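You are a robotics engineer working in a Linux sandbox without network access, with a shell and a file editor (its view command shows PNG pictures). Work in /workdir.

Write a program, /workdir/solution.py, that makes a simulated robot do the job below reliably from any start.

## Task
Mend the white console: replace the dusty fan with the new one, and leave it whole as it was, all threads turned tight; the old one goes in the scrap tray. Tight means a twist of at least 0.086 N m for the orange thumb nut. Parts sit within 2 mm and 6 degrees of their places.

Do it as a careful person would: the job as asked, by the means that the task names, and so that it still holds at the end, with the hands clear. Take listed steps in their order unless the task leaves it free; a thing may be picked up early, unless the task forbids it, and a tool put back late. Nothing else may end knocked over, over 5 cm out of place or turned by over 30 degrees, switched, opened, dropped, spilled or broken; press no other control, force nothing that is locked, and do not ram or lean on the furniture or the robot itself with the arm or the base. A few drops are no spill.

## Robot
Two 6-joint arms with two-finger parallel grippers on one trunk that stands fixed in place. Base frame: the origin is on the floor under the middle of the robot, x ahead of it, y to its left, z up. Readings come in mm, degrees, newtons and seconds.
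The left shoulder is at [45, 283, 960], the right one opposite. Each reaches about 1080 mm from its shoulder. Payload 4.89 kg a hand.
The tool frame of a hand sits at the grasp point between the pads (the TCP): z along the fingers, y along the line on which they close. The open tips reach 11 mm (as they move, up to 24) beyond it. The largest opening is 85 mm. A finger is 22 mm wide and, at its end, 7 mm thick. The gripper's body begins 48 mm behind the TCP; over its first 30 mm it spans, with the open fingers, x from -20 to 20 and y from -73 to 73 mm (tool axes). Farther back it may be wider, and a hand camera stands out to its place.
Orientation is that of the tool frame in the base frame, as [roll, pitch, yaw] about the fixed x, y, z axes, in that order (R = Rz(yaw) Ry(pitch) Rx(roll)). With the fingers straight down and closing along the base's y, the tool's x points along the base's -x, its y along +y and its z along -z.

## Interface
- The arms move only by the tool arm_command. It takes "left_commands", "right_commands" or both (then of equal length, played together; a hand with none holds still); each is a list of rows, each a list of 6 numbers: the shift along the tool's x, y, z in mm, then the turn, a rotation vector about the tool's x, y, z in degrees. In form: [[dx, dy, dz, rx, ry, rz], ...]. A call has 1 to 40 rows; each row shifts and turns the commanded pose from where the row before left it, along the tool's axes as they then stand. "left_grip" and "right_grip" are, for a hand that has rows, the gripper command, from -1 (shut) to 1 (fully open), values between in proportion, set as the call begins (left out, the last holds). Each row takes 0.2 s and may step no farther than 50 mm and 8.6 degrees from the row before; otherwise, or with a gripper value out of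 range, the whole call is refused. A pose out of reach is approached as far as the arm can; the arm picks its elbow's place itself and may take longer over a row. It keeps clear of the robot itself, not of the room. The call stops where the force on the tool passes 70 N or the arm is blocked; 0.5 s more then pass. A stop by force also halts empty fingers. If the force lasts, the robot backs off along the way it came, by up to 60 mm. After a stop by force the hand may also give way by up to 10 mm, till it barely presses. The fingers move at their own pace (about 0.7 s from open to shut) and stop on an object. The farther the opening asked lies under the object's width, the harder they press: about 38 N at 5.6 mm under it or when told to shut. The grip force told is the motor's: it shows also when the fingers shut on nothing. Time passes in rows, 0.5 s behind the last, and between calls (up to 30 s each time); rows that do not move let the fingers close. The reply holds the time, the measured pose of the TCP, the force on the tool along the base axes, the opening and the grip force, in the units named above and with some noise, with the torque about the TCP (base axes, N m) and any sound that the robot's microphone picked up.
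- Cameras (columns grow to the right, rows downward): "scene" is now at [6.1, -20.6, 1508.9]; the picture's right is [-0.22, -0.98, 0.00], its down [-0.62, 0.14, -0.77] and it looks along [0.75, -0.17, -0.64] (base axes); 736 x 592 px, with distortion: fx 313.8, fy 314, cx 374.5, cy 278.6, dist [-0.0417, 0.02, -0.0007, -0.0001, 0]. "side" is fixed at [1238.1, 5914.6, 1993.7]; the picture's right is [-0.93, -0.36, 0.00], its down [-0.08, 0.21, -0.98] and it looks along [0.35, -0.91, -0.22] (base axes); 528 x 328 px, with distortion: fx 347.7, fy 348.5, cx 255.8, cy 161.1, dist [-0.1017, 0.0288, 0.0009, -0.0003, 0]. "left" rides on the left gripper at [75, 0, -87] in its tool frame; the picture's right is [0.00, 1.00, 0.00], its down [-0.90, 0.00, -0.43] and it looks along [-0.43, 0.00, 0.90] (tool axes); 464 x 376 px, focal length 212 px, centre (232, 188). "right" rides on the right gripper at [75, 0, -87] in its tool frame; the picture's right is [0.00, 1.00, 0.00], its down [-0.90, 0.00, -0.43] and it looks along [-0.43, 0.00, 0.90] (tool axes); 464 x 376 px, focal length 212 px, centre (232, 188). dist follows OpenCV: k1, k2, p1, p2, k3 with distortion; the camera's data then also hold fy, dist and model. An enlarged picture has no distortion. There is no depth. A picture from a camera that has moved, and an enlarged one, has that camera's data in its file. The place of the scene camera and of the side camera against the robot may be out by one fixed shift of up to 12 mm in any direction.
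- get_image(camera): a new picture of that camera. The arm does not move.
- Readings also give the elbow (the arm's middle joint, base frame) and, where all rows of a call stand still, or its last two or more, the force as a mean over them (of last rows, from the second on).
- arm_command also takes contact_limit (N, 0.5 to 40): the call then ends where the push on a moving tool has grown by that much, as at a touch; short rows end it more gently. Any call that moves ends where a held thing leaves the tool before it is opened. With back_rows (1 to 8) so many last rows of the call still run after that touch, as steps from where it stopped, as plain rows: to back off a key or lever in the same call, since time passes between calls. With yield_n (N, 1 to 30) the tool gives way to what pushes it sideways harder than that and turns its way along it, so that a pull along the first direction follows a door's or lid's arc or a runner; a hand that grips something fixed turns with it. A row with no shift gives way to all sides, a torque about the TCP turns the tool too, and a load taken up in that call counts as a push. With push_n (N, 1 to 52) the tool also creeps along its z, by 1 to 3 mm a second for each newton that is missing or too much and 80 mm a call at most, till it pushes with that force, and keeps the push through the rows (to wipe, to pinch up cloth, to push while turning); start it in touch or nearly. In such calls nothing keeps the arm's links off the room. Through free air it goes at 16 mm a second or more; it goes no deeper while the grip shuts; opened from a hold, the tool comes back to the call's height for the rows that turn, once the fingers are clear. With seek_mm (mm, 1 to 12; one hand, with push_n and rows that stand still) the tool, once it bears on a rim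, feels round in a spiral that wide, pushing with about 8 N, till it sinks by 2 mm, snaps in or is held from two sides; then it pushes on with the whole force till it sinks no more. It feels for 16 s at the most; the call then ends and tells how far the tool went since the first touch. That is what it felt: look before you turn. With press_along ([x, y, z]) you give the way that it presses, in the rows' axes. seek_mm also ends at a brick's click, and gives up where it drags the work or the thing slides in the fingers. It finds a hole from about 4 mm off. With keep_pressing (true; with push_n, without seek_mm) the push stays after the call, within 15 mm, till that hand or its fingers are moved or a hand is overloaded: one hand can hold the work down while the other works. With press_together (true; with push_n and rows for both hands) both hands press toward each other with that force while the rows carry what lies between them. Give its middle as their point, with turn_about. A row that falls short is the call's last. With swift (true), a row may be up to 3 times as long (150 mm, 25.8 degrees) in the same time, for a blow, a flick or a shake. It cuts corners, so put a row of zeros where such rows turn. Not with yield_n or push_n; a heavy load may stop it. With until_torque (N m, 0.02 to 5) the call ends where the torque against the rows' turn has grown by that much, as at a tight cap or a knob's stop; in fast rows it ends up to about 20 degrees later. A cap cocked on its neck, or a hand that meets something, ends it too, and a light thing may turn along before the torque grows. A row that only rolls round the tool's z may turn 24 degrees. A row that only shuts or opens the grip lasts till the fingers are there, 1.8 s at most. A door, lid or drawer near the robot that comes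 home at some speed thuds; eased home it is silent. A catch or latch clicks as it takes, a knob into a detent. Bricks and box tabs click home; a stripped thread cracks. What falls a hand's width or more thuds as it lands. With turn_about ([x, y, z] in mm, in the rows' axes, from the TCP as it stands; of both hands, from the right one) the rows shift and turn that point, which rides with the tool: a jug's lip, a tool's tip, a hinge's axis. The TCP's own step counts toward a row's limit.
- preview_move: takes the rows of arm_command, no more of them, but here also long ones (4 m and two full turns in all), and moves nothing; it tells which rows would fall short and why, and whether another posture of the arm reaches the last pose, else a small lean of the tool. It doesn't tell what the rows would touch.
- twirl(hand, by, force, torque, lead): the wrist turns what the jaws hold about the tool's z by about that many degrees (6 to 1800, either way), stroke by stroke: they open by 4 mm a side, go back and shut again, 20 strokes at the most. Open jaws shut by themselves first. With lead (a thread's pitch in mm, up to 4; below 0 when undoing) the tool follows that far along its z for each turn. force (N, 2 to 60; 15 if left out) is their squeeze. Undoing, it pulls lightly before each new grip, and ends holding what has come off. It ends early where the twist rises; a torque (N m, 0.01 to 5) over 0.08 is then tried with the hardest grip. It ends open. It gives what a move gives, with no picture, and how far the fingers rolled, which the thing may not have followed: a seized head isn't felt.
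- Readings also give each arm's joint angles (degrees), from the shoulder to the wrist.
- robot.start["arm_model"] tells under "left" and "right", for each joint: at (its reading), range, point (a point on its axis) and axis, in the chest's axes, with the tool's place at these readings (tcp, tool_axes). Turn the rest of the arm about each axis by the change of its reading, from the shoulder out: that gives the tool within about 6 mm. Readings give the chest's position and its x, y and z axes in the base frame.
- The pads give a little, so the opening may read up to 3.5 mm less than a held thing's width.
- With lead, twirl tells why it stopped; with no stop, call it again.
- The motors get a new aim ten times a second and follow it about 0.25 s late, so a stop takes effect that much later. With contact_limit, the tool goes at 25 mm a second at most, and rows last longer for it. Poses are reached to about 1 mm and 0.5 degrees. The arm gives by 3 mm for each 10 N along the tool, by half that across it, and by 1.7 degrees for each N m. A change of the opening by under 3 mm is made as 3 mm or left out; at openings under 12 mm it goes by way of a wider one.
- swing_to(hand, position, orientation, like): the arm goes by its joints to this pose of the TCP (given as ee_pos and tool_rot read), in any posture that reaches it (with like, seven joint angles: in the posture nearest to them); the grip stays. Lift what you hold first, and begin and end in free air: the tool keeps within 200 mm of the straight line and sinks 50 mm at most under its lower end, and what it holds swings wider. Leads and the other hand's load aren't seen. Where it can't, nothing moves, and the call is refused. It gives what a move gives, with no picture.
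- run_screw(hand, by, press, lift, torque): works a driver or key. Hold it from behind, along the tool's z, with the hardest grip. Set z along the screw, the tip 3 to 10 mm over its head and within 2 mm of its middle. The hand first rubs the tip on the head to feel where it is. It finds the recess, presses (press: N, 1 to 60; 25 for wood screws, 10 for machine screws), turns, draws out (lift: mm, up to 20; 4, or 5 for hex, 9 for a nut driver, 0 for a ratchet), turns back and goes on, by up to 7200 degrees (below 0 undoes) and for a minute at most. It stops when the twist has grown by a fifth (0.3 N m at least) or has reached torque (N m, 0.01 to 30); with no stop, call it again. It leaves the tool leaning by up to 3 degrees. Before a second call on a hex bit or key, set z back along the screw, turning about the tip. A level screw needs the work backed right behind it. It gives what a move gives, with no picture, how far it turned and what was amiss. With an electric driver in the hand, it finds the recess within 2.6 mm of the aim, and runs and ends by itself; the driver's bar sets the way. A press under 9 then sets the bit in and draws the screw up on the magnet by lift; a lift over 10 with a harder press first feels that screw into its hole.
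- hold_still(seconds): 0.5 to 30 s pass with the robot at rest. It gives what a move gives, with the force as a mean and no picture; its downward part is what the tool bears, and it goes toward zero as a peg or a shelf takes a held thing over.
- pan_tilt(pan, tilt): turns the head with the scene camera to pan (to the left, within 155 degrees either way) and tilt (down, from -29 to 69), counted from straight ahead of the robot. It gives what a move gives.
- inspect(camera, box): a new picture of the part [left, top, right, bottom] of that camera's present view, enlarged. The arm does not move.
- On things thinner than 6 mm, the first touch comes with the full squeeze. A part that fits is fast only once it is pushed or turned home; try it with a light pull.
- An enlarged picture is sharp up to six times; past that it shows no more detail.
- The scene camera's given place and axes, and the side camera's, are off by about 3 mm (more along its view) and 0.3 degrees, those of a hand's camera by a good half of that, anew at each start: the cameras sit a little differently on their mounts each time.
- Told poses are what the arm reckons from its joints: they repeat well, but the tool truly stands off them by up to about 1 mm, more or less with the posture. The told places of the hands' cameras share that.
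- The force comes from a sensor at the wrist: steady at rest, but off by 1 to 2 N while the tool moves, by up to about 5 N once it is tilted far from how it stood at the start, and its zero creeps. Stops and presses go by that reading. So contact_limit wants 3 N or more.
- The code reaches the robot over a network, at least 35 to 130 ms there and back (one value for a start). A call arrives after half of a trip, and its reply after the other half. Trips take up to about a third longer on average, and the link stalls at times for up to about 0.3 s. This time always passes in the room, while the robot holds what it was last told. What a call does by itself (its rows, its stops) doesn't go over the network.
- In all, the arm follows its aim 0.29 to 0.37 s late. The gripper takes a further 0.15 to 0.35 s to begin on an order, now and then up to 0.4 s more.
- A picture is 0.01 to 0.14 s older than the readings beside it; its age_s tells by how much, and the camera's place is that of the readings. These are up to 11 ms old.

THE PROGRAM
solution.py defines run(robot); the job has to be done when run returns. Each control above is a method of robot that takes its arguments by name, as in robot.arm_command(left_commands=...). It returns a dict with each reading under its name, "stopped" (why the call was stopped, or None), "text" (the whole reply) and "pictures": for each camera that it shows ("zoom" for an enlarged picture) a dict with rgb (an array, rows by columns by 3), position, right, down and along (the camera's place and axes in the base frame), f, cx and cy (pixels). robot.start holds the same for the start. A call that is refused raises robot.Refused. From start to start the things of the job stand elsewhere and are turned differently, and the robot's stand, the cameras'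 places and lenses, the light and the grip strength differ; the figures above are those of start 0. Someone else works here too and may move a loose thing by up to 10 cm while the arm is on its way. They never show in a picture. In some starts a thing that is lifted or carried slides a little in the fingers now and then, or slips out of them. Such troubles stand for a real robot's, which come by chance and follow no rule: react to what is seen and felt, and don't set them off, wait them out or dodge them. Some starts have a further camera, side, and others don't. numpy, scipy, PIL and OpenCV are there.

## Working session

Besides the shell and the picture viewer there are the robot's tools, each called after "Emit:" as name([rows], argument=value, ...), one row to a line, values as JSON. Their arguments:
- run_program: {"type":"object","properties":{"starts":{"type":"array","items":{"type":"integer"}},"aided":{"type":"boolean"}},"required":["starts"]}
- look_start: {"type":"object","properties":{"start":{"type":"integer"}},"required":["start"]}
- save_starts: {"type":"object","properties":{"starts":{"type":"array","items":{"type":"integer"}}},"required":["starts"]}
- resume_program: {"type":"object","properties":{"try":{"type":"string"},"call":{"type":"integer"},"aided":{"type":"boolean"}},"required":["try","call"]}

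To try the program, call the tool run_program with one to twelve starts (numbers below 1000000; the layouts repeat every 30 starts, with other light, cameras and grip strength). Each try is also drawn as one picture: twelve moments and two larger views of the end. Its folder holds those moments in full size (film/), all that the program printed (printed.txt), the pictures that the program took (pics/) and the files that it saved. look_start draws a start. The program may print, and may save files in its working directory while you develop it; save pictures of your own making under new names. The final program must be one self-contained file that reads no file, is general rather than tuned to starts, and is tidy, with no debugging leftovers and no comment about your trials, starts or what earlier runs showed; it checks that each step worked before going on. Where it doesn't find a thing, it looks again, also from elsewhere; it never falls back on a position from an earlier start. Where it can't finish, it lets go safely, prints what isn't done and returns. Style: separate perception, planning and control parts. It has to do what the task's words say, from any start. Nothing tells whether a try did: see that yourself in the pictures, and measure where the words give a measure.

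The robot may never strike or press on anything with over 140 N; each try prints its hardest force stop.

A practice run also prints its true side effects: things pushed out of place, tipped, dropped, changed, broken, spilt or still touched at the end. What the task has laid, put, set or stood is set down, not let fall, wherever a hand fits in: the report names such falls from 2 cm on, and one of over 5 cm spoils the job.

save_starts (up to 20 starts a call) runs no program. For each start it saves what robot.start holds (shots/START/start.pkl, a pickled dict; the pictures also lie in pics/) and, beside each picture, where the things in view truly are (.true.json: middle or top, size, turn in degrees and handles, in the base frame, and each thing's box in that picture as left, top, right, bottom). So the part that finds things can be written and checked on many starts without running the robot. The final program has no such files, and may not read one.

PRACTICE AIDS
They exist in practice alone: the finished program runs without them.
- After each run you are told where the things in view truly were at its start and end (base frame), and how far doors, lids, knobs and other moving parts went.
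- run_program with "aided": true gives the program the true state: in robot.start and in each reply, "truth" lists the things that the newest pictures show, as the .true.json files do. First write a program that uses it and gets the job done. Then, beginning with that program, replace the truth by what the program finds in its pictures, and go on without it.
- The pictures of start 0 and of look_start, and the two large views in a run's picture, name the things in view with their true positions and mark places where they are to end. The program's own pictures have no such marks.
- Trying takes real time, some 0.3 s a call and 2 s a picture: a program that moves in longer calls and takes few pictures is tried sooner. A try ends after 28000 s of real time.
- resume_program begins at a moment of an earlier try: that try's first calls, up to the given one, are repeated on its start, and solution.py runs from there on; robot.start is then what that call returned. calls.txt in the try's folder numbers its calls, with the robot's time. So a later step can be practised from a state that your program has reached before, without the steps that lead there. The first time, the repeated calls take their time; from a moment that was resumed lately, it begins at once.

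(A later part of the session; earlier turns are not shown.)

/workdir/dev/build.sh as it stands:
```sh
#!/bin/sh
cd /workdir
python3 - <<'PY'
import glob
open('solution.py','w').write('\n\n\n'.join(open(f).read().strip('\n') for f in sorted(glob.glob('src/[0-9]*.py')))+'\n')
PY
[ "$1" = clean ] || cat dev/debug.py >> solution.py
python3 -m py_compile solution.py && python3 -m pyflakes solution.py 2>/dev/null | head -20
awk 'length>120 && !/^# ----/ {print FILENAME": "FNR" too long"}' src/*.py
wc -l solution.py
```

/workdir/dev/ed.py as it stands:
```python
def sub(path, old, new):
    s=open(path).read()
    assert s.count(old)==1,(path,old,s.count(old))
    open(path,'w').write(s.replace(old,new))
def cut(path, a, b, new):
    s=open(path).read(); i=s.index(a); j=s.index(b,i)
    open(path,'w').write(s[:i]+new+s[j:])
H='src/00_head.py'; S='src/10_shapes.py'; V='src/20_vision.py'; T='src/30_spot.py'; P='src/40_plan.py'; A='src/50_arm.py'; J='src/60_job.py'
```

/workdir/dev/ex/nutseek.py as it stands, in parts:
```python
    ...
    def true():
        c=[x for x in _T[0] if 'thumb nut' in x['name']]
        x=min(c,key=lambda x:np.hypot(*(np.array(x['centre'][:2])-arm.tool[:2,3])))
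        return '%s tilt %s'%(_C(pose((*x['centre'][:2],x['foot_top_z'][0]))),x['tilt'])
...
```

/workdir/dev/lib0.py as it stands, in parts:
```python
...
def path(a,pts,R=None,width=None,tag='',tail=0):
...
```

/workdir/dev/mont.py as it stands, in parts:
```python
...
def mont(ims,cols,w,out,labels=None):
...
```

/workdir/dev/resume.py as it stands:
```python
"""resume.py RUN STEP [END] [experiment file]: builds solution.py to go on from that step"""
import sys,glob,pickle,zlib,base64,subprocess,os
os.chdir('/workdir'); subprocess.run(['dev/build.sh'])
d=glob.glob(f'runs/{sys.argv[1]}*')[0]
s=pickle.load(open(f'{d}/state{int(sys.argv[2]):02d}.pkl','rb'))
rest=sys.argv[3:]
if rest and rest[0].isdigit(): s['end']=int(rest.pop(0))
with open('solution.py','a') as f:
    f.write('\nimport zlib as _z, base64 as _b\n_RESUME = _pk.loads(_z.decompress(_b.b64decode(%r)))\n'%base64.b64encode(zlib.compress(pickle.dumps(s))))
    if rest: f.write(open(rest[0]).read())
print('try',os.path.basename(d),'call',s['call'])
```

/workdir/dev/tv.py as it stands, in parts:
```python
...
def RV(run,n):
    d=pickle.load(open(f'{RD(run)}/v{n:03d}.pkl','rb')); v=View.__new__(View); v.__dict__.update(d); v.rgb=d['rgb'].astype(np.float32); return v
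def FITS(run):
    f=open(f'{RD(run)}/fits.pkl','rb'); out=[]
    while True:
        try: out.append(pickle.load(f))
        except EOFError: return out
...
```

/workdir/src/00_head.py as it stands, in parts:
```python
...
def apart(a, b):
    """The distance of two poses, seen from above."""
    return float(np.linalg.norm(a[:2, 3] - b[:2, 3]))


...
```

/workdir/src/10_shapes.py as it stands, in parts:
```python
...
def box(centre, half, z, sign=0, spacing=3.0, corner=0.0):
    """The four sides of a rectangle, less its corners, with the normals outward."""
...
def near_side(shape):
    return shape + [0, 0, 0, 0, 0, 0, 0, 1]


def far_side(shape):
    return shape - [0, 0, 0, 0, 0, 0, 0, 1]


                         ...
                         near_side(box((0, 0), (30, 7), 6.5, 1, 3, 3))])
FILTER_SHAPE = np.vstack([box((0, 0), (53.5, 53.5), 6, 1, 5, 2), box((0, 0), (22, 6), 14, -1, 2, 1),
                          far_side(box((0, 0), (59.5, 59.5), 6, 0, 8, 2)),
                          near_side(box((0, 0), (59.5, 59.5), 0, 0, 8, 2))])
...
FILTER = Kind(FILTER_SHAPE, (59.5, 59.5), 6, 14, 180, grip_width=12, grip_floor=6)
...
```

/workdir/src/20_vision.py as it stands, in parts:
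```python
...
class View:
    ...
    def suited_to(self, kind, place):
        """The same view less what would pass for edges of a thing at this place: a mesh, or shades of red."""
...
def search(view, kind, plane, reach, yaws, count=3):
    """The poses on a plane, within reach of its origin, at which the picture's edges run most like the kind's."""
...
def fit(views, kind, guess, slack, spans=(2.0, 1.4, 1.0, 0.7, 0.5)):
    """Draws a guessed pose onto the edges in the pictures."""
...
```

```bash
cd /workdir && cat dev/tv.py; cat > dev/t9.py <<'EOF'
import re,glob,sys,numpy as np
np.set_printoptions(precision=2,suppress=True,linewidth=200)
from collections import defaultdict
D=defaultdict(list)
TN={'HATCH':'fan hatch','FILTER':'dust filter','GUARD':'fan guard','FAN':'new fan'}
for d in sorted(sum([glob.glob(f'runs/{p}*') for p in sys.argv[1:]],[])):
    L=open(d+'/log.txt').read().split('\n'); true={}
    for i,l in enumerate(L):
        t=re.search(r'TRUE (.*?) \[\s*(\S+)\s+(\S+)\s+(\S+?)\s*\]',l)
        if t: true[t[1]]=np.array([float(t[j]) for j in (2,3,4)])
        f=re.search(r'fit v(\d+) (\w+) \[\s*(\S+)\s+(\S+)\s+(\S+?)\s*\]',l)
        if f and f[2] in TN and TN[f[2]] in true:
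            p=np.array([float(f[j]) for j in (3,4,5)]); e=p-true[TN[f[2]]]
            if np.abs(e).max()<4:
                where='held' if L[i-1].startswith('measure_held') and np.abs(p[:2]).max()<5 else 'heldzoom' if L[i-2].startswith('measure_held') else 'seat' if np.abs(p[:2]).max()<5 else 'mat'
                D[f[2],where].append(e)
for k,v in sorted(D.items()):
    v=np.array(v); print(k,len(v),v.mean(0),v.std(0))
EOF
python3 dev/t9.py 036 037 038 039 041
```

```text
import os,sys,time,glob,pickle; sys.path.insert(0,'dev')
exec(''.join(open(f).read() for f in sorted(glob.glob('src/[0-9]*.py'))))
from geo import pk,truth; from mont import mont
np.set_printoptions(precision=2,suppress=True,linewidth=170)
def V(tag,d='g18',corr=np.eye(4)):
    p=pk(tag,d); return View(p,camera_pose(p)@corr,pose(p['tcp'],axes=p['R']),p['w'])
def overlay(v,kind,place,k=2):
    im=cv2.resize(np.clip(255*(v.rgb[:,:,::-1]/255)**.8,0,255).astype(np.uint8),None,fx=k,fy=k,interpolation=cv2.INTER_CUBIC)
    pts,px,ac,w=match_edges(v,kind,place,0.5); pr=v.project(carry(place,pts))
    for a,b,n,ww in zip(pr,px,ac,w):
        good=ww>0 and abs((a-b)@n)<max(.7,.25*v.pixels_per_mm(place[:3,3]))
        cv2.circle(im,tuple(((a+.5)*k*16-8).astype(int)),20,(0,255,0) if good else (0,0,255),-1,cv2.LINE_AA,4)
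    return im
def S(T): return '%s yaw %.2f tilt %.2f'%(T[:3,3],yaw_of(T),tilt_of(T))
def start_views(s):
    st=pickle.load(open(f'shots/{s}/start.pkl','rb')); out={}
    for n,p in st['pictures'].items():
        tool=None
        if n in('left','right'): tool=pose(st[n+'_ee_pos'],axes=Rotation.from_euler('xyz',st[n+'_tool_rot'],degrees=True).as_matrix())
        out[n]=View(p,None,tool,85)
    return st,out
def RD(run): return f'runs/{run}' if os.path.isdir(f'runs/{run}') else sorted(glob.glob(f'runs/{run}*'))[0]
def RV(run,n):
    d=pickle.load(open(f'{RD(run)}/v{n:03d}.pkl','rb')); v=View.__new__(View); v.__dict__.update(d); v.rgb=d['rgb'].astype(np.float32); return v
def FITS(run):
    f=open(f'{RD(run)}/fits.pkl','rb'); out=[]
    while True:
        try: out.append(pickle.load(f))
        except EOFError: return out
def show(run,ns,cols=3,w=620,refit=False):
    F=FITS(run); ims=[];L=[]
    for n in ns:
        v=RV(run,n); fs=[f for f in F if f[0]==n]
        if not fs: ims.append(np.clip(255*(v.rgb[:,:,::-1]/255)**.8,0,255).astype(np.uint8)); L.append(str(n)); continue
        _,name,gs,a,k,res,scr=fs[-1]; kind=globals()[name]; v.screens=scr; place=res[0][0]; q=res[0][1]
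        if refit: f=locate(v,kind,gs,*a,**k)[0]; place,q=f.place,f.quality
        ims.append(overlay(v,kind,place)); L.append('%d %s %.2f'%(n,name,q))
    mont(ims,cols,w,'dev/t.png',L)
('FAN', 'heldzoom') 66 [-0.06  0.28  0.25] [0.5  0.96 0.72]
('FAN', 'mat') 31 [-0.2   0.71 -0.07] [0.66 1.2  0.45]
('FAN', 'seat') 74 [-0.04  0.11  0.03] [0.51 0.73 0.49]
('FILTER', 'held') 57 [-0.29 -0.01  0.62] [0.46 0.5  0.6 ]
('FILTER', 'heldzoom') 49 [-0.22 -0.13  0.63] [0.54 0.51 0.5 ]
('FILTER', 'mat') 131 [-0.24 -0.1   0.88] [0.71 0.62 0.58]
('FILTER', 'seat') 97 [-0.39  0.    0.38] [0.56 0.44 0.39]
('GUARD', 'heldzoom') 94 [-0.1  -0.04 -0.38] [0.58 0.44 0.68]
('GUARD', 'mat') 147 [ 0.05  0.03 -0.1 ] [0.69 0.67 0.63]
('GUARD', 'seat') 97 [-0.06  0.04 -0.15] [0.55 0.49 0.39]
('HATCH', 'held') 57 [ 0.13 -0.08  0.11] [0.49 0.43 0.56]
('HATCH', 'heldzoom') 45 [0.03 0.12 0.13] [0.57 0.41 0.65]
('HATCH', 'mat') 151 [-0.1   0.19  0.02] [0.65 0.66 0.6 ]
('HATCH', 'seat') 106 [ 0.06  0.06 -0.8 ] [0.54 0.45 0.77]
```

```bash
cd /workdir && cat > dev/t10.py <<'EOF'
exec(open('dev/tv.py').read())
import collections
def shape(a,b): return np.vstack([box((0, 0), (a, a), 6, 1, 5, 2), box((0, 0), (22, 6), 14, -1, 2, 1), far_side(box((0, 0), (b, b), 6, 0, 8, 2)), near_side(box((0, 0), (b, b), 0, 0, 8, 2))])
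R=collections.defaultdict(list)
for d in sorted(glob.glob('runs/041*')+glob.glob('runs/039*')):
    run=os.path.basename(d)
    for n,name,gs,a,k,res,scr in FITS(run):
        if name!='FILTER' or res[0][1]<.7: continue
        v=RV(run,n); v.screens=scr
        tr=[x for x in v.truth if x['name']=='dust filter']
        if not tr or tr[0].get('tilt'): continue
        t=np.array([*tr[0]['centre'][:2],tr[0]['foot_top_z'][0]])
        if np.linalg.norm(t-res[0][0][:3,3])>4: continue
        vv=v.suited_to(FILTER,res[0][0]); where='held' if v.load else 'seat' if apart(res[0][0],v.console)<5 else 'mat'
        for ab in [(53.5,59.5),(53.8,59.5),(54,59.5),(54,59.7),(53.8,59.7)]:
            FILTER.shape=shape(*ab); f=fit([vv],FILTER,res[0][0],a[2])
            R[where,ab].append(np.r_[v.console[:3,:3].T@(f.place[:3,3]-t),f.quality])
for k,v in sorted(R.items()): print(k,len(v),np.mean(v,0),np.std(v,0))
EOF
python3 dev/t10.py
```

```text
('held', (53.5, 59.5)) 43 [-0.2   0.03  0.65  0.86] [0.42 0.42 0.56 0.04]
('held', (53.8, 59.5)) 43 [0.05 0.04 0.26 0.84] [0.42 0.42 0.57 0.06]
('held', (53.8, 59.7)) 43 [0.13 0.03 0.12 0.86] [0.42 0.42 0.56 0.04]
('held', (54, 59.5)) 43 [0.22 0.05 0.03 0.78] [0.42 0.43 0.58 0.07]
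('held', (54, 59.7)) 43 [ 0.31  0.04 -0.14  0.84] [0.44 0.42 0.57 0.06]
('mat', (53.5, 59.5)) 52 [-0.07 -0.    0.87  0.96] [0.65 0.66 0.38 0.02]
('mat', (53.8, 59.5)) 52 [ 0.11 -0.    0.1   0.95] [0.63 0.67 0.39 0.03]
('mat', (53.8, 59.7)) 52 [ 0.11  0.   -0.12  0.98] [0.63 0.66 0.38 0.02]
('mat', (54, 59.5)) 52 [ 0.24 -0.   -0.58  0.88] [0.63 0.67 0.43 0.05]
('mat', (54, 59.7)) 52 [ 0.23  0.01 -0.65  0.96] [0.64 0.67 0.39 0.03]
('seat', (53.5, 59.5)) 48 [-0.26  0.13  0.48  0.92] [0.57 0.41 0.38 0.03]
('seat', (53.8, 59.5)) 48 [ 0.07  0.13 -0.06  0.94] [0.57 0.41 0.39 0.04]
('seat', (53.8, 59.7)) 48 [ 0.12  0.13 -0.22  0.92] [0.57 0.41 0.38 0.03]
('seat', (54, 59.5)) 48 [ 0.35  0.11 -0.58  0.93] [0.56 0.41 0.42 0.05]
('seat', (54, 59.7)) 48 [ 0.35  0.13 -0.59  0.94] [0.57 0.41 0.39 0.04]
```

```bash
cd /workdir && python3 - <<'EOF'
exec(open('dev/ed.py').read())
sub(S, "box((0, 0), (53.5, 53.5), 6, 1, 5, 2)", "box((0, 0), (53.75, 53.75), 6, 1, 5, 2)")
s=open(S).read().replace("(59.5, 59.5)","(59.7, 59.7)"); open(S,'w').write(s)
EOF
dev/build.sh
```

```text
1670 solution.py
```

Emit:
run_program(starts=[66,67,68,69,70,71,72,73,74,75,76,77], aided=true)

```text
start 66: the program ran to its end; ended at 786 s after 397 calls; force stops 0; side effects: none; picture: runs/042_start66/film.png
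truly, at the start (base frame, mm): new fan middle [506.0, 42.0, 757.0], turned 168.0 degrees; fan hatch middle [711.0, -39.0, 821.0], turned -45.0 degrees; scrap top [626.0, 180.0, 754.0], turned -45.0 degrees; yellow small plug middle [534.0, 323.0, 749.0], turned 135.0 degrees; scrap tray middle [626.0, 180.0, 762.0], turned -45.0 degrees; blue flat plug middle [512.0, 355.0, 749.0], turned 135.0 degrees; purple small plug middle [478.0, 375.0, 749.0], turned 135.0 degrees; white console middle [711.0, -39.0, 784.0], turned -45.0 degrees; red flat plug middle [457.0, 408.0, 749.0], turned 135.0 degrees; green small plug middle [423.0, 428.0, 749.0], turned 135.0 degrees; yellow lead middle [633.0, 423.0, 747.0]; blue lead middle [614.0, 457.0, 747.0]; purple lead middle [578.0, 474.0, 747.0]; console work board middle [732.0, -18.0, 749.0], turned -45.0 degrees; lead mat middle [582.0, 479.0, 742.0], turned -45.0 degrees; red lead middle [559.0, 509.0, 747.0]
truly, at the end (base frame, mm): new fan middle [711.0, -39.0, 783.0], turned 135.0 degrees; fan hatch middle [711.0, -39.0, 821.0], turned -45.0 degrees; dusty fan middle [625.0, 182.0, 761.0], turned -45.0 degrees; scrap top [626.0, 180.0, 754.0], turned -45.0 degrees; white console middle [711.0, -39.0, 784.0], turned -45.0 degrees; console work board middle [732.0, -18.0, 749.0], turned -45.0 degrees; scrap tray middle [626.0, 180.0, 762.0], turned -45.0 degrees; console leaflet middle [900.0, 237.0, 873.0], turned -51.0 degrees; green lead middle [523.0, 528.0, 747.0]
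Setback: the guard slipped out of the fingers.
time 785.9 calls 397 views 65

start 67: the program ran to its end; ended at 766 s after 371 calls; force stops 0; side effects: none; picture: runs/042_start67/film.png
truly, at the start (base frame, mm): new fan middle [548.0, 128.0, 757.0], turned 46.0 degrees; fan hatch middle [817.0, -4.0, 821.0], turned -45.0 degrees; scrap top [732.0, 216.0, 754.0], turned -45.0 degrees; yellow small plug middle [640.0, 358.0, 749.0], turned 135.0 degrees; blue flat plug middle [618.0, 391.0, 749.0], turned 135.0 degrees; yellow lead middle [739.0, 458.0, 747.0]; purple small plug middle [584.0, 410.0, 749.0], turned 135.0 degrees; blue lead middle [720.0, 492.0, 747.0]; scrap tray middle [732.0, 216.0, 762.0], turned -45.0 degrees; purple lead middle [684.0, 510.0, 747.0]; red flat plug middle [563.0, 443.0, 749.0], turned 135.0 degrees; lead mat middle [688.0, 514.0, 742.0], turned -45.0 degrees; red lead middle [665.0, 544.0, 747.0]; green small plug middle [529.0, 463.0, 749.0], turned 135.0 degrees; green lead middle [629.0, 563.0, 747.0]; yellow flat plug middle [841.0, 560.0, 749.0], turned -45.0 degrees
truly, at the end (base frame, mm): new fan middle [818.0, -3.0, 783.0], turned 45.0 degrees; fan hatch middle [817.0, -3.0, 821.0], turned -45.0 degrees; dusty fan middle [723.0, 208.0, 761.0], turned 45.0 degrees; scrap top [732.0, 216.0, 754.0], turned -45.0 degrees; white console middle [817.0, -3.0, 784.0], turned -45.0 degrees; console work board middle [838.0, 18.0, 749.0], turned -45.0 degrees; scrap tray middle [732.0, 216.0, 762.0], turned -45.0 degrees; console leaflet middle [1012.0, 252.0, 873.0], turned -40.0 degrees
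time 765.5 calls 371 views 64

start 68: the program ran to its end; ended at 764 s after 390 calls; force stops 0; side effects: none; picture: runs/042_start68/film.png
truly, at the start (base frame, mm): new fan middle [636.0, -23.0, 757.0], turned -161.0 degrees; fan hatch middle [852.0, -110.0, 821.0], turned -45.0 degrees; scrap top [708.0, 88.0, 754.0], turned 164.0 degrees; blue flat plug middle [654.0, 285.0, 749.0], turned 135.0 degrees; purple small plug middle [619.0, 304.0, 749.0], turned 135.0 degrees; yellow small plug middle [675.0, 252.0, 749.0], turned 135.0 degrees; red flat plug middle [599.0, 337.0, 749.0], turned 135.0 degrees; green small plug middle [565.0, 357.0, 749.0], turned 135.0 degrees; purple lead middle [719.0, 404.0, 747.0]; scrap tray middle [708.0, 88.0, 762.0], turned 164.0 degrees; yellow lead middle [775.0, 352.0, 747.0]; blue lead middle [755.0, 386.0, 747.0]; lead mat middle [723.0, 408.0, 742.0], turned -45.0 degrees; red lead middle [700.0, 438.0, 747.0]; green lead middle [665.0, 457.0, 747.0]
truly, at the end (base frame, mm): new fan middle [853.0, -109.0, 783.0], turned -135.0 degrees; fan hatch middle [852.0, -109.0, 821.0], turned -45.0 degrees; dusty fan middle [706.0, 89.0, 761.0], turned -106.0 degrees; scrap top [708.0, 88.0, 754.0], turned 164.0 degrees; white console middle [852.0, -109.0, 784.0], turned -45.0 degrees; console work board middle [873.0, -88.0, 749.0], turned -45.0 degrees; scrap tray middle [708.0, 88.0, 762.0], turned 164.0 degrees; console leaflet middle [1047.0, 156.0, 873.0], turned -49.0 degrees
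time 763.5 calls 390 views 64

start 69: the program ran to its end; ended at 750 s after 371 calls; force stops 0; side effects: none; picture: runs/042_start69/film.png
truly, at the start (base frame, mm): new fan middle [514.0, 4.0, 757.0], turned 22.0 degrees; fan hatch middle [746.0, -74.0, 821.0], turned -45.0 degrees; scrap top [661.0, 145.0, 754.0], turned -45.0 degrees; yellow small plug middle [569.0, 288.0, 749.0], turned 135.0 degrees; blue flat plug middle [548.0, 320.0, 749.0], turned 135.0 degrees; yellow lead middle [669.0, 387.0, 747.0]; purple small plug middle [513.0, 339.0, 749.0], turned 135.0 degrees; white console middle [746.0, -74.0, 784.0], turned -45.0 degrees; blue lead middle [649.0, 421.0, 747.0]; red flat plug middle [493.0, 372.0, 749.0], turned 135.0 degrees; purple lead middle [613.0, 439.0, 747.0]; scrap tray middle [661.0, 145.0, 762.0], turned -45.0 degrees; lead mat middle [617.0, 443.0, 742.0], turned -45.0 degrees; red lead middle [594.0, 474.0, 747.0]; green small plug middle [459.0, 392.0, 749.0], turned 135.0 degrees; green lead middle [559.0, 492.0, 747.0]
truly, at the end (base frame, mm): new fan middle [746.0, -74.0, 783.0], turned 45.0 degrees; fan hatch middle [746.0, -74.0, 821.0], turned -45.0 degrees; dusty fan middle [661.0, 146.0, 761.0], turned -45.0 degrees; scrap top [661.0, 145.0, 754.0], turned -45.0 degrees; white console middle [746.0, -74.0, 784.0], turned -45.0 degrees; console work board middle [767.0, -53.0, 749.0], turned -45.0 degrees; scrap tray middle [661.0, 145.0, 762.0], turned -45.0 degrees; console leaflet middle [1022.0, 161.0, 873.0], turned -59.0 degrees
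time 750.2 calls 371 views 61

start 70: the program ran to its end; ended at 800 s after 416 calls; force stops 0; side effects: none; picture: runs/042_start70/film.png
truly, at the start (base frame, mm): new fan middle [509.0, 61.0, 757.0], turned 16.0 degrees; fan hatch middle [746.0, -4.0, 821.0], turned -45.0 degrees; scrap top [661.0, 216.0, 754.0], turned -45.0 degrees; scrap tray middle [661.0, 216.0, 762.0], turned -45.0 degrees; yellow small plug middle [569.0, 358.0, 749.0], turned 135.0 degrees; blue flat plug middle [548.0, 391.0, 749.0], turned 135.0 degrees; purple small plug middle [513.0, 410.0, 749.0], turned 135.0 degrees; yellow lead middle [669.0, 458.0, 747.0]; red flat plug middle [493.0, 443.0, 749.0], turned 135.0 degrees; blue lead middle [649.0, 492.0, 747.0]; green small plug middle [459.0, 463.0, 749.0], turned 135.0 degrees; white console middle [746.0, -4.0, 784.0], turned -45.0 degrees; purple lead middle [613.0, 510.0, 747.0]; lead mat middle [617.0, 514.0, 742.0], turned -45.0 degrees; console work board middle [767.0, 18.0, 749.0], turned -45.0 degrees; red lead middle [594.0, 544.0, 747.0]
truly, at the end (base frame, mm): new fan middle [747.0, -3.0, 783.0], turned 45.0 degrees; fan hatch middle [746.0, -3.0, 821.0], turned -45.0 degrees; dusty fan middle [660.0, 217.0, 761.0], turned 45.0 degrees; scrap top [661.0, 216.0, 754.0], turned -45.0 degrees; white console middle [746.0, -3.0, 784.0], turned -45.0 degrees; console work board middle [767.0, 18.0, 749.0], turned -45.0 degrees; scrap tray middle [661.0, 216.0, 762.0], turned -45.0 degrees; console leaflet middle [977.0, 276.0, 873.0], turned -54.0 degrees; green lead middle [559.0, 563.0, 747.0]; green small plug middle [459.0, 463.0, 749.0], turned 135.0 degrees
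Setback: the fingers did not get hold of the second nut.
time 799.5 calls 416 views 68

start 71: the program ran to its end; ended at 775 s after 389 calls; force stops 0; side effects: none; picture: runs/042_start71/film.png
truly, at the start (base frame, mm): new fan middle [550.0, 141.0, 757.0], turned -13.0 degrees; fan hatch middle [746.0, 67.0, 821.0], turned -45.0 degrees; scrap top [661.0, 286.0, 754.0], turned -45.0 degrees; yellow small plug middle [569.0, 429.0, 749.0], turned 135.0 degrees; scrap tray middle [661.0, 286.0, 762.0], turned -45.0 degrees; blue flat plug middle [548.0, 461.0, 749.0], turned 135.0 degrees; purple small plug middle [513.0, 481.0, 749.0], turned 135.0 degrees; red flat plug middle [493.0, 514.0, 749.0], turned 135.0 degrees; white console middle [746.0, 67.0, 784.0], turned -45.0 degrees; yellow lead middle [669.0, 529.0, 747.0]; green small plug middle [459.0, 534.0, 749.0], turned 135.0 degrees; blue lead middle [649.0, 563.0, 747.0]; purple lead middle [613.0, 580.0, 747.0]; lead mat middle [617.0, 585.0, 742.0], turned -45.0 degrees; red lead middle [594.0, 615.0, 747.0]
truly, at the end (base frame, mm): new fan middle [746.0, 67.0, 783.0], turned -45.0 degrees; fan hatch middle [746.0, 67.0, 821.0], turned -45.0 degrees; dusty fan middle [661.0, 276.0, 761.0], turned -46.0 degrees; scrap top [660.0, 284.0, 754.0], turned -46.0 degrees; white console middle [746.0, 67.0, 784.0], turned -45.0 degrees; console work board middle [767.0, 88.0, 749.0], turned -45.0 degrees; scrap tray middle [660.0, 284.0, 762.0], turned -46.0 degrees; green small plug middle [459.0, 534.0, 749.0], turned 135.0 degrees; console leaflet middle [925.0, 408.0, 873.0], turned -36.0 degrees; red flat plug middle [493.0, 514.0, 749.0], turned 135.0 degrees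; green lead middle [559.0, 634.0, 747.0]; purple small plug middle [513.0, 481.0, 749.0], turned 135.0 degrees; red lead middle [594.0, 615.0, 747.0]
Setback: the dust filter slipped out of the fingers.
time 774.5 calls 389 views 64

start 72: the program ran to its end; ended at 755 s after 381 calls; force stops 0; side effects: none; picture: runs/042_start72/film.png
truly, at the start (base frame, mm): new fan middle [612.0, 101.0, 757.0], turned 15.0 degrees; fan hatch middle [852.0, -39.0, 821.0], turned -45.0 degrees; scrap top [767.0, 180.0, 754.0], turned -45.0 degrees; blue flat plug middle [654.0, 355.0, 749.0], turned 135.0 degrees; yellow small plug middle [675.0, 323.0, 749.0], turned 135.0 degrees; purple small plug middle [619.0, 375.0, 749.0], turned 135.0 degrees; red flat plug middle [599.0, 408.0, 749.0], turned 135.0 degrees; green small plug middle [565.0, 428.0, 749.0], turned 135.0 degrees; yellow lead middle [775.0, 423.0, 747.0]; purple lead middle [719.0, 474.0, 747.0]; blue lead middle [755.0, 457.0, 747.0]; lead mat middle [723.0, 479.0, 742.0], turned -45.0 degrees; red lead middle [700.0, 509.0, 747.0]; green lead middle [665.0, 528.0, 747.0]; scrap tray middle [767.0, 180.0, 762.0], turned -45.0 degrees; purple flat plug middle [821.0, 576.0, 749.0], turned -45.0 degrees
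truly, at the end (base frame, mm): new fan middle [852.0, -39.0, 783.0], turned 45.0 degrees; fan hatch middle [853.0, -39.0, 821.0], turned -45.0 degrees; dusty fan middle [758.0, 173.0, 761.0], turned 45.0 degrees; scrap top [767.0, 180.0, 754.0], turned -45.0 degrees; white console middle [853.0, -39.0, 784.0], turned -45.0 degrees; console work board middle [873.0, -18.0, 749.0], turned -45.0 degrees; scrap tray middle [767.0, 180.0, 762.0], turned -45.0 degrees; console leaflet middle [1037.0, 275.0, 873.0], turned -46.0 degrees
time 754.5 calls 381 views 64

start 73: the program ran to its end; ended at 402 s after 199 calls; force stops 0; side effects: none; picture: runs/042_start73/film.png
truly, at the start (base frame, mm): new fan middle [520.0, 134.0, 757.0], turned 48.0 degrees; fan hatch middle [746.0, -4.0, 821.0], turned -45.0 degrees; scrap top [661.0, 216.0, 754.0], turned -45.0 degrees; yellow small plug middle [569.0, 358.0, 749.0], turned 135.0 degrees; blue flat plug middle [548.0, 391.0, 749.0], turned 135.0 degrees; purple small plug middle [513.0, 410.0, 749.0], turned 135.0 degrees; scrap tray middle [661.0, 216.0, 762.0], turned -45.0 degrees; red flat plug middle [493.0, 443.0, 749.0], turned 135.0 degrees; yellow lead middle [669.0, 458.0, 747.0]; green small plug middle [459.0, 463.0, 749.0], turned 135.0 degrees; blue lead middle [649.0, 492.0, 747.0]; purple lead middle [613.0, 510.0, 747.0]; lead mat middle [617.0, 514.0, 742.0], turned -45.0 degrees; red lead middle [594.0, 544.0, 747.0]; green lead middle [559.0, 563.0, 747.0]; yellow flat plug middle [770.0, 560.0, 749.0], turned -45.0 degrees
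truly, at the end (base frame, mm): new fan middle [521.0, 134.0, 757.0], turned 48.0 degrees; fan guard middle [531.0, 228.0, 755.0], turned -43.0 degrees; dust filter middle [385.0, 233.0, 747.0], turned -45.0 degrees; orange thumb nut middle [585.0, 60.0, 755.0], turned -92.0 degrees; orange thumb nut middle [616.0, 98.0, 755.0], turned -92.0 degrees; fan hatch middle [902.0, -210.0, 759.0], turned -45.0 degrees; dusty fan middle [746.0, -3.0, 783.0], turned -45.0 degrees; scrap top [661.0, 216.0, 754.0], turned -45.0 degrees; scrap tray middle [661.0, 216.0, 762.0], turned -45.0 degrees; yellow small plug middle [569.0, 358.0, 749.0], turned 135.0 degrees; blue flat plug middle [548.0, 391.0, 749.0], turned 135.0 degrees; purple small plug middle [513.0, 410.0, 749.0], turned 135.0 degrees; red flat plug middle [493.0, 443.0, 749.0], turned 135.0 degrees; green small plug middle [459.0, 463.0, 749.0], turned 135.0 degrees; yellow lead middle [669.0, 458.0, 747.0]; white console middle [746.0, -4.0, 784.0], turned -45.0 degrees
Setback: the guard slipped out of the fingers.
Setback: the fingers did not get hold of the guard.
Setback: the fingers did not get hold of the guard.
Setback: the fingers did not get hold of the guard.
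Setback: the fingers did not get hold of the guard.
Setback: the fingers did not get hold of the guard.
Setback: the fingers did not get hold of the guard.
Stopped: the fingers did not get hold of the guard. Not done: take out the guard; put the dusty fan in the scrap tray; fit the new fan; fit the guard; fit the second nut; fit the first nut; fit the dust filter; fit the hatch; check the work.
time 402.4 calls 199 views 29

start 74: the program ran to its end; ended at 533 s after 290 calls; force stops 0; side effects: none; picture: runs/042_start74/film.png
truly, at the start (base frame, mm): new fan middle [511.0, -3.0, 757.0], turned -22.0 degrees; fan hatch middle [711.0, -110.0, 821.0], turned -45.0 degrees; scrap top [626.0, 110.0, 754.0], turned -45.0 degrees; yellow small plug middle [534.0, 252.0, 749.0], turned 135.0 degrees; blue flat plug middle [512.0, 285.0, 749.0], turned 135.0 degrees; yellow lead middle [633.0, 352.0, 747.0]; purple small plug middle [478.0, 304.0, 749.0], turned 135.0 degrees; scrap tray middle [626.0, 110.0, 762.0], turned -45.0 degrees; blue lead middle [614.0, 386.0, 747.0]; red flat plug middle [457.0, 337.0, 749.0], turned 135.0 degrees; purple lead middle [578.0, 404.0, 747.0]; white console middle [711.0, -110.0, 784.0], turned -45.0 degrees; lead mat middle [582.0, 408.0, 742.0], turned -45.0 degrees; red lead middle [559.0, 438.0, 747.0]; green small plug middle [423.0, 357.0, 749.0], turned 135.0 degrees; green lead middle [523.0, 457.0, 747.0]
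truly, at the end (base frame, mm): new fan middle [711.0, -109.0, 783.0], turned -45.0 degrees; fan guard middle [878.0, -185.0, 755.0], turned -66.0 degrees; dust filter middle [408.0, 193.0, 747.0], turned -45.0 degrees; orange thumb nut middle [440.0, 43.0, 755.0], turned -68.0 degrees; orange thumb nut middle [499.0, 90.0, 755.0], turned -68.0 degrees; fan hatch middle [885.0, -344.0, 759.0], turned -44.0 degrees; dusty fan middle [625.0, 110.0, 761.0], turned -45.0 degrees; scrap top [626.0, 110.0, 754.0], turned -45.0 degrees; white console middle [711.0, -110.0, 784.0], turned -45.0 degrees; console work board middle [732.0, -88.0, 749.0], turned -45.0 degrees; console leaflet middle [934.0, 138.0, 873.0], turned -55.0 degrees
Setback: the guard slipped out of the fingers.
Setback: the fingers did not get hold of the guard.
Setback: the fingers did not get hold of the guard.
Setback: the fingers did not get hold of the guard.
Setback: the fingers did not get hold of the guard.
Setback: the fingers did not get hold of the guard.
Setback: the fingers did not get hold of the guard.
Stopped: the fingers did not get hold of the guard. Not done: fit the guard; fit the second nut; fit the first nut; fit the dust filter; fit the hatch; check the work.
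time 533.0 calls 290 views 56

start 75: the program ran to its end; ended at 797 s after 386 calls; force stops 0; side effects: none; picture: runs/042_start75/film.png
truly, at the start (base frame, mm): new fan middle [500.0, -43.0, 757.0], turned 127.0 degrees; fan hatch middle [746.0, -145.0, 821.0], turned -45.0 degrees; scrap top [661.0, 74.0, 754.0], turned -45.0 degrees; scrap tray middle [661.0, 74.0, 762.0], turned -45.0 degrees; yellow small plug middle [569.0, 217.0, 749.0], turned 135.0 degrees; blue flat plug middle [548.0, 249.0, 749.0], turned 135.0 degrees; purple small plug middle [513.0, 269.0, 749.0], turned 135.0 degrees; white console middle [746.0, -145.0, 784.0], turned -45.0 degrees; red flat plug middle [493.0, 302.0, 749.0], turned 135.0 degrees; green small plug middle [459.0, 322.0, 749.0], turned 135.0 degrees; yellow lead middle [669.0, 317.0, 747.0]; console work board middle [767.0, -124.0, 749.0], turned -45.0 degrees; blue lead middle [649.0, 351.0, 747.0]; purple lead middle [613.0, 368.0, 747.0]; lead mat middle [617.0, 373.0, 742.0], turned -45.0 degrees; red lead middle [594.0, 403.0, 747.0]
truly, at the end (base frame, mm): new fan middle [746.0, -145.0, 783.0], turned 135.0 degrees; fan hatch middle [746.0, -145.0, 821.0], turned -45.0 degrees; dusty fan middle [661.0, 76.0, 761.0], turned -45.0 degrees; scrap top [661.0, 74.0, 754.0], turned -45.0 degrees; white console middle [746.0, -145.0, 784.0], turned -45.0 degrees; console work board middle [767.0, -124.0, 749.0], turned -45.0 degrees; scrap tray middle [661.0, 74.0, 762.0], turned -45.0 degrees; console leaflet middle [1030.0, 83.0, 873.0], turned -61.0 degrees
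time 796.5 calls 386 views 61

start 76: the program ran to its end; ended at 739 s after 397 calls; force stops 0; side effects: none; picture: runs/042_start76/film.png
truly, at the start (base frame, mm): new fan middle [598.0, 40.0, 757.0], turned -159.0 degrees; fan hatch middle [817.0, -74.0, 821.0], turned -45.0 degrees; scrap top [732.0, 145.0, 754.0], turned -45.0 degrees; yellow small plug middle [640.0, 288.0, 749.0], turned 135.0 degrees; blue flat plug middle [618.0, 320.0, 749.0], turned 135.0 degrees; purple small plug middle [584.0, 339.0, 749.0], turned 135.0 degrees; scrap tray middle [732.0, 145.0, 762.0], turned -45.0 degrees; red flat plug middle [563.0, 372.0, 749.0], turned 135.0 degrees; green small plug middle [529.0, 392.0, 749.0], turned 135.0 degrees; white console middle [817.0, -74.0, 784.0], turned -45.0 degrees
truly, at the end (base frame, mm): new fan middle [817.0, -74.0, 783.0], turned -135.0 degrees; fan hatch middle [817.0, -74.0, 821.0], turned -45.0 degrees; dusty fan middle [731.0, 146.0, 761.0], turned -45.0 degrees; scrap top [732.0, 145.0, 754.0], turned -45.0 degrees; white console middle [817.0, -74.0, 784.0], turned -45.0 degrees; console work board middle [838.0, -53.0, 749.0], turned -45.0 degrees; scrap tray middle [732.0, 145.0, 762.0], turned -45.0 degrees; console leaflet middle [1090.0, 140.0, 873.0], turned -33.0 degrees
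time 738.6 calls 397 views 64

start 77: the program ran to its end; ended at 753 s after 377 calls; force stops 0; side effects: none; picture: runs/042_start77/film.png
truly, at the start (base frame, mm): new fan middle [496.0, 0.0, 756.0], turned 138.0 degrees; fan hatch middle [711.0, -39.0, 821.0], turned -45.0 degrees; scrap top [626.0, 180.0, 754.0], turned -45.0 degrees; yellow small plug middle [534.0, 323.0, 749.0], turned 135.0 degrees; blue flat plug middle [512.0, 355.0, 749.0], turned 135.0 degrees; purple small plug middle [478.0, 375.0, 749.0], turned 135.0 degrees; scrap tray middle [626.0, 180.0, 762.0], turned -45.0 degrees; red flat plug middle [457.0, 408.0, 749.0], turned 135.0 degrees; white console middle [711.0, -39.0, 784.0], turned -45.0 degrees; green small plug middle [423.0, 428.0, 749.0], turned 135.0 degrees; yellow lead middle [633.0, 423.0, 747.0]; blue lead middle [614.0, 457.0, 747.0]; purple lead middle [578.0, 474.0, 747.0]; lead mat middle [582.0, 479.0, 742.0], turned -45.0 degrees; console work board middle [732.0, -18.0, 749.0], turned -45.0 degrees; red lead middle [559.0, 509.0, 747.0]
truly, at the end (base frame, mm): new fan middle [711.0, -38.0, 783.0], turned -135.0 degrees; fan hatch middle [710.0, -39.0, 821.0], turned -45.0 degrees; dusty fan middle [624.0, 181.0, 761.0], turned -45.0 degrees; scrap top [626.0, 180.0, 754.0], turned -45.0 degrees; white console middle [710.0, -39.0, 784.0], turned -45.0 degrees; console work board middle [732.0, -18.0, 749.0], turned -45.0 degrees; scrap tray middle [626.0, 180.0, 762.0], turned -45.0 degrees; console leaflet middle [919.0, 295.0, 873.0], turned -40.0 degrees; green lead middle [523.0, 528.0, 747.0]
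time 753.2 calls 377 views 61
```

```bash
cd /workdir && for r in 042_start73 042_start74; do n=$(grep -n "guard slipped" runs/$r/log.txt | head -1 | cut -d: -f1); sed -n "$((n-8)),$((n+44))p" runs/$r/log.txt | cut -c1-230; echo -------; done
```

```text
    held [ 0.51  0.   -0.22 -0.   -0.1  -0.  ]
  #129 t283  n6 {'_limit': 16.0} [-0.12 -0.13 15.01] y0.08 t0.38 j66 F [0.0, 0.5, -0.4] Tz -0.02 w 17.6 43.0 
      TRUE fan guard [ -0.68  -0.25 -12.69] y-0.12 t0.17 tilt 0 {}
  #130 t284  n2 {} [ 0.17  0.01 49.81] y0.08 t0.38 j66 F [0.1, 0.1, 0.3] Tz -0.01 w 17.6 43.1 
      TRUE fan guard [ 0.11  0.52 22.31] y-0.12 t0.17 tilt 0 {}
lay_aside  t284 #130
  #131 t286  n11 {} [-374.84   19.33   50.25] y0.08 t0.07 j94 F [-0.1, -0.2, 0.6] Tz 0.0 w 0.0 31.9 stopped in row 9 the held thing left the tool heard: thud
      TRUE fan guard [-316.16   11.65  -66.98] y1.88 t0.17 tilt 180 {}
!! lay_aside Mishap the guard slipped out of the fingers
!! take_out Mishap the guard slipped out of the fingers
take_out guard t286 #131
take guard t286 #131
find guard t286 #131
  #132 t288  n5 {'t_grip': 1.0} [-374.15   19.96  160.95] y0.08 t0.35 j93 F [0.1, 0.0, 0.4] Tz 0.0 w 85.2 0.0 
  #133 view 17
    fit v17 GUARD [-313.34   12.61  -65.26] y0.99 t2.32 vs guess [97.97 -5.43 12.03 -1.73 -1.57  0.96] q [0.82, 0.81, 0.81, 0.6] seen 1.00 1.1s
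examine guard t288 #133
  #134 t294  n6 {'t_grip': 1.0} [-237.53   13.25   51.84] y1.08 t0.33 j83 F [-0.3, -0.2, 0.0] Tz 0.01 w 85.2 0.1 
  #135 view 18 zoom
  #136 t296  n4 {'t_grip': 1.0} [-313.55   13.48   50.01] y0.98 t0.17 j88 F [0.0, -0.4, 0.1] Tz 0.01 w 85.2 0.0 
  #137 view 19 zoom
    fit v18 GUARD [-315.39   12.07  -59.33] y1.73 t0.87 vs guess [-2.07 -0.52 17.95 -0.77 -0.15  0.74] q [0.8, 0.79, 0.79, 0.79] seen 1.00 0.6s
    fit v19 GUARD [-315.03   11.92  -59.62] y1.70 t0.17 vs guess [-1.72 -0.67 17.66  0.12 -0.3   0.72] q [0.79, 0.79, 0.79, 0.79] seen 1.00 0.6s
close_on guard t296 #137
  #138 t299  n3 {'t_grip': -0.32} [-314.32   11.85   50.72] y1.48 t0.26 j88 F [0.2, -0.1, 0.9] Tz -0.01 w 29.2 0.1 
  #139 t303  n18 {'_limit': 6} [-314.99   11.94  -21.28] y1.48 t0.26 j88 F [0.3, 0.5, 1.1] Tz 0.02 w 29.2 0.1 
  #140 t305  n5 {'_limit': 6} [-314.73   11.92  -32.18] y1.48 t0.26 j88 F [0.3, 0.2, 1.1] Tz 0.01 w 29.2 0.1 
  #141 t306  n1 {'t_grip': -0.54} [-314.8    12.13  -31.08] y1.48 t0.24 j88 F [0.3, 0.0, 0.7] Tz 0.0 w 19.2 0.0 
  #142 t308  n1 {'t_grip': -1.0} [-314.73   12.06  -31.18] y1.48 t0.26 j88 F [0.5, 0.2, 0.8] Tz 0.0 w 0.0 32.4 
  #143 t309  n1 {'t_grip': -0.32} [-314.8    12.13  -31.18] y1.48 t0.24 j88 F [0.7, 0.1, 0.9] Tz 0.0 w 28.9 0.1 
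!! close_on Mishap the fingers did not get hold of the guard
!! take Mishap the fingers did not get hold of the guard
!! take_out Mishap the fingers did not get hold of the guard
take_out guard t309 #143
take guard t309 #143
find guard t309 #143
examine guard t309 #143
  #144 t310  n3 {} [-314.89   11.99   50.52] y1.48 t0.24 j88 F [0.3, 0.1, 0.3] Tz -0.01 w 28.9 0.0 
  #145 t312  n4 {'t_grip': 1.0} [-239.22   14.66   50.64] y1.68 t0.21 j82 F [-0.2, 0.4, 0.0] Tz -0.02 w 85.2 0.1 
  #146 view 20 zoom
  #147 t314  n4 {'t_grip': 1.0} [-315.31   12.     51.02] y2.08 t0.30 j87 F [0.1, -0.4, 0.4] Tz -0.01 w 85.2 0.1 
  #148 view 21 zoom
    fit v20 GUARD [-315.74   11.98  -59.42] y1.74 t1.08 vs guess [-0.71  0.09  7.87 -0.95 -0.39  0.03] q [0.79, 0.79, 0.79, 0.79] seen 1.00 0.5s
    fit v21 GUARD [-315.56   11.95  -59.3 ] y1.72 t0.22 vs guess [-0.53  0.05  7.98 -0.02 -0.33  0.02] q [0.81, 0.81, 0.81, 0.81] seen 1.00 0.5s
close_on guard t314 #148
  #149 t317  n3 {'t_grip': -0.32} [-315.24   11.78   50.82] y1.58 t0.44 j88 F [-0.1, -0.1, 0.5] Tz -0.02 w 28.9 0.0 
  #150 t322  n18 {'_limit': 6} [-315.34   12.15  -20.18] y1.58 t0.30 j88 F [-0.3, 0.0, 1.0] Tz 0.0 w 28.9 0.0 
  #151 t324  n5 {'_limit': 6} [-315.43   11.92  -31.18] y1.58 t0.30 j88 F [0.4, 0.6, 0.7] Tz 0.0 w 28.9 0.1 
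  #152 t325  n1 {'t_grip': -0.54} [-315.43   11.92  -31.18] y1.58 t0.30 j88 F [0.2, 0.3, 1.1] Tz 0.0 w 19.6 0.1 
  #153 t326  n1 {'t_grip': -1.0} [-315.43   11.92  -31.18] y1.58 t0.30 j88 F [0.0, 0.6, 0.9] Tz 0.0 w 0.0 34.2 
  #154 t328  n1 {'t_grip': -0.32} [-315.43   11.92  -31.18] y1.58 t0.30 j88 F [0.1, 0.4, 1.0] Tz 0.01 w 28.9 0.0 
!! close_on Mishap the fingers did not get hold of the guard
!! take Mishap the fingers did not get hold of the guard
-------
    held [-0.64  0.    0.24  0.   -0.2  -0.  ]
  #198 t383  n6 {'_limit': 16.0} [225.15  87.7  -26.94] y0.31 t0.40 j50 F [0.3, 0.2, -0.6] Tz -0.04 w 17.5 43.4 
      TRUE fan guard [225.18  86.78 -54.14] y-0.19 t0.07 tilt 0 {}
  #199 t384  n3 {} [225.1   87.98  49.76] y0.31 t0.40 j50 F [0.0, 0.2, -0.5] Tz -0.03 w 17.5 43.8 
      TRUE fan guard [225.28  86.78  22.86] y-0.19 t0.07 tilt 0 {}
lower_over_seat guard t384 #199
  #200 t386  n8 {} [103.89  40.02  49.81] y0.21 t0.10 j54 F [-0.1, 0.0, 0.0] Tz -0.03 w 0.0 32.6 stopped in row 4 the held thing left the tool
      TRUE fan guard [172.76  64.32 -68.07] y-21.19 t0.07 tilt 180 {}
!! lower_over_seat Mishap the guard slipped out of the fingers
!! put_in Mishap the guard slipped out of the fingers
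put_in guard t386 #200
take guard t386 #200
find guard t386 #200
  #201 t388  n5 {'t_grip': 1.0} [103.67  39.81 159.91] y0.21 t0.16 j54 F [-0.4, 0.4, -0.2] Tz -0.02 w 85.2 0.1 
  #202 view 35
    fit v35 GUARD [172.16  65.44 -64.84] y-21.54 t5.33 vs guess [105.9   25.55  13.37   4.77  -2.54 -21.45] q [0.72, 0.71, 0.69, 0.64] seen 1.00 1.1s
examine guard t388 #202
  #203 t394  n11 {'t_grip': 1.0} [ 242.89 -210.97   79.65] y-62.22 t29.94 j94 F [-0.8, -0.5, 1.0] Tz 0.02 w 85.2 0.0 
  #204 view 36 zoom
  #205 t396  n4 {'t_grip': 1.0} [ 216.42 -131.69   79.68] y-62.22 t29.97 j102 F [-1.1, -0.8, 0.8] Tz 0.01 w 85.2 0.1 
  #206 view 37 zoom
    fit v36 GUARD [238.33 -73.43 -27.47] y-45.99 t2.21 vs guess [13.38  3.72 -0.17  0.39 -2.23  7.57] q [0.3, 0.28, 0.26, 0.26] seen 0.99 0.5s
    fit v37 GUARD [243.31 -68.48 -39.26] y-46.36 t63.88 vs guess [ 12.36  10.68 -11.96  39.39  50.54 -13.81] q [0.3, 0.26, 0.25, 0.25] seen 1.00 0.5s
examine guard t396 #206
  #207 t399  n8 {} [ 216.57 -131.83   79.58] y126.29 t29.83 j-86 F [-1.5, -0.6, 0.7] Tz -0.01 w 85.2 0.1 
  #208 t401  n4 {'t_grip': 1.0} [187.19 -54.44  80.41] y117.58 t30.13 j-71 F [-0.8, -0.8, 0.7] Tz 0.04 w 85.2 0.0 
  #209 view 38 zoom
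  #210 t402  n4 {'t_grip': 1.0} [ 215.79 -132.18   79.58] y118.18 t29.84 j-78 F [-0.4, -0.1, 0.6] Tz 0.01 w 85.2 0.1 
  #211 view 39 zoom
    fit v38 GUARD [231.11 -72.94 -33.11] y134.88 t3.26 vs guess [-8.69  1.78 -5.82 -2.33 -2.29  8.39] q [0.27, 0.26, 0.26, 0.25] seen 0.99 0.4s
    fit v39 GUARD [227.04 -64.76 -38.16] y122.17 t59.81 vs guess [  0.3    0.2  -10.88 -42.37 -42.81 -21.3 ] q [0.29, 0.28, 0.27, 0.27] seen 1.00 0.4s
examine guard t402 #211
  #212 t406  n7 {} [ 215.57 -132.11   79.78] y-46.41 t29.96 j86 F [-0.8, -0.7, 0.3] Tz 0.02 w 85.2 0.1 
  #213 t407  n4 {'t_grip': 1.0} [ 266.49 -194.57   79.32] y-53.91 t30.08 j85 F [-0.9, -0.4, 0.8] Tz 0.0 w 85.2 0.0 
  #214 view 40 zoom
  #215 t409  n4 {'t_grip': 1.0} [ 227.14 -121.47   79.46] y-54.41 t30.08 j94 F [-1.1, -1.2, 0.3] Tz 0.04 w 85.2 0.0 
  #216 view 41 zoom
    fit v40 GUARD [246.88 -56.69 -48.73] y-39.70 t36.61 vs guess [ 10.69   6.51 -21.42  22.65  28.76   1.99] q [0.27, 0.25, 0.25, 0.25] seen 0.99 0.4s
    fit v41 GUARD [245.6  -60.34 -30.01] y-45.54 t2.44 vs guess [12.53  3.1  -2.71  0.89 -2.33  2.47] q [0.31, 0.28, 0.26, 0.24] seen 0.93 0.4s
examine guard t409 #216
  #217 t412  n8 {} [ 227.56 -120.76   80.06] y134.09 t29.75 j-94 F [-1.4, -0.3, 1.1] Tz -0.01 w 85.2 0.0 
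  #218 t414  n4 {'t_grip': 1.0} [188.84 -48.3   79.71] y125.39 t30.07 j-78 F [-1.2, -1.5, 0.6] Tz 0.05 w 85.2 0.1 
  #219 view 42 zoom
  #220 t415  n4 {'t_grip': 1.0} [ 228.41 -121.47   79.26] y125.89 t30.07 j-86 F [-0.9, -0.3, 0.3] Tz -0.01 w 85.2 0.1 
  #221 view 43 zoom
    fit v42 GUARD [243.67 -47.57 -27.29] y115.72 t41.56 vs guess [ -1.75 -10.21   0.02 -32.31 -26.66 -23.41] q [0.27, 0.27, 0.27, 0.25] seen 1.00 0.4s
    fit v43 GUARD [249.32 -52.58 -25.91] y139.16 t0.53 vs guess [ -9.25 -11.05   1.4    0.37  -0.28   7.15] q [0.29, 0.28, 0.28, 0.27] seen 1.00 0.4s
  #222 t418  n5 {} [ 228.27 -121.19   79.66] y2.81 t30.06 j31 F [-1.4, -0.6, 0.1] Tz -0.01 w 85.2 0.1 
  #223 t420  n6 {'t_grip': 1.0} [192.55  39.73 159.4 ] y0.31 t0.23 j50 F [0.3, -0.1, -0.7] Tz -0.02 w 85.2 0.1 
  #224 view 44
    fit v44 GUARD [171.93  65.18 -63.99] y-21.02 t4.94 vs guess [ 16.71  25.44  14.22   3.23  -3.86 -20.9 ] q [0.89, 0.89, 0.88, 0.65] seen 1.00 1.0s
examine guard t420 #224
  #225 t425  n5 {'t_grip': 1.0} [241.63  37.87  49.74] y-21.49 t0.32 j68 F [0.5, -0.2, 0.1] Tz -0.01 w 85.2 0.0 
-------
```

```bash
cd /workdir && python3 - <<'EOF'
exec(open('dev/tv.py').read())
ims=[];L=[]
for run,n in [('042_start73',17),('042_start73',18),('042_start73',19),('042_start74',35),('042_start74',33),('042_start74',34)]:
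    v=RV(run,n); ims.append(np.clip(255*(v.rgb[:,:,::-1]/255)**.8,0,255).astype(np.uint8)); L.append('%s %d'%(run,n))
mont(ims,3,620,'dev/t.png',L)
EOF
grep -n "view 3[0-4]" runs/042_start74/log.txt; cat dev/ex/drop_base.py dev/drop.sh
```

```text
344:  #179 view 30 zoom
358:  #187 view 31
360:  #188 view 32 zoom
368:  #190 view 33 zoom
370:  #192 view 34 zoom
def _drop(job, part, u, v, moving=0):
    """let go of the part at (u, v) of the console, from the carry height"""
    arm = job.arm
    if arm.load and tilt_of(arm.held) > 8: job.attempt(job.lay_aside); print('    laid', _true(_TN[part.name]))
    job.attempt(job.take, part)
    at = job.console @ pose((u, v, 0))
    if moving:
        job.hover(at @ pose((-moving * 110, 0, 0)))
        rows = rows_between(arm.tool, pose(job.console[:3, 0] * moving * 150) @ arm.tool)
        try: arm.play(rows, opening=part.kind.grip_width + 25)
        except Mishap: pass
    else:
        job.carry_over(at); arm.play([STILL] * 3, opening=part.kind.grip_width + 20)
    arm.load = None; part.place = arm.tool @ arm.held; part.dropped = True; part.seated = False
    arm.play([STILL] * 5, opening=85); arm.look()
    t = _t[0]; c = _calls[0]; n = _n[0]
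    print('DROP', part.name, u, v, moving, '->', _true(_TN[part.name])); L('DROP', part.name, u, v, _true(_TN[part.name]))
    job.attempt(job.take, part)
    ok = part.kind is NUT or job.measure_held()
    print('    back in %.0fs, %d calls, views %d-%d' % (_t[0] - t, _calls[0] - c, n, _n[0]), ok, untwist(grasp_of(part.kind) @ arm.held), _true(_TN[part.name]))
#!/bin/sh
# drop.sh RUN STEP 'part expr' '[(u,v,moving),...]'
cd /workdir
cp dev/ex/drop_base.py dev/ex/drop.py
cat >> dev/ex/drop.py <<PY
def _EXPERIMENT(job):
    print('tray', _C(job.tray.place), 'fan', _C(job.new_fan.place))
    for a in $4: _drop(job, $3, *a)
    job.attempt(job.lay_aside)
PY
python3 dev/resume.py $1 $2 dev/ex/drop.py
```

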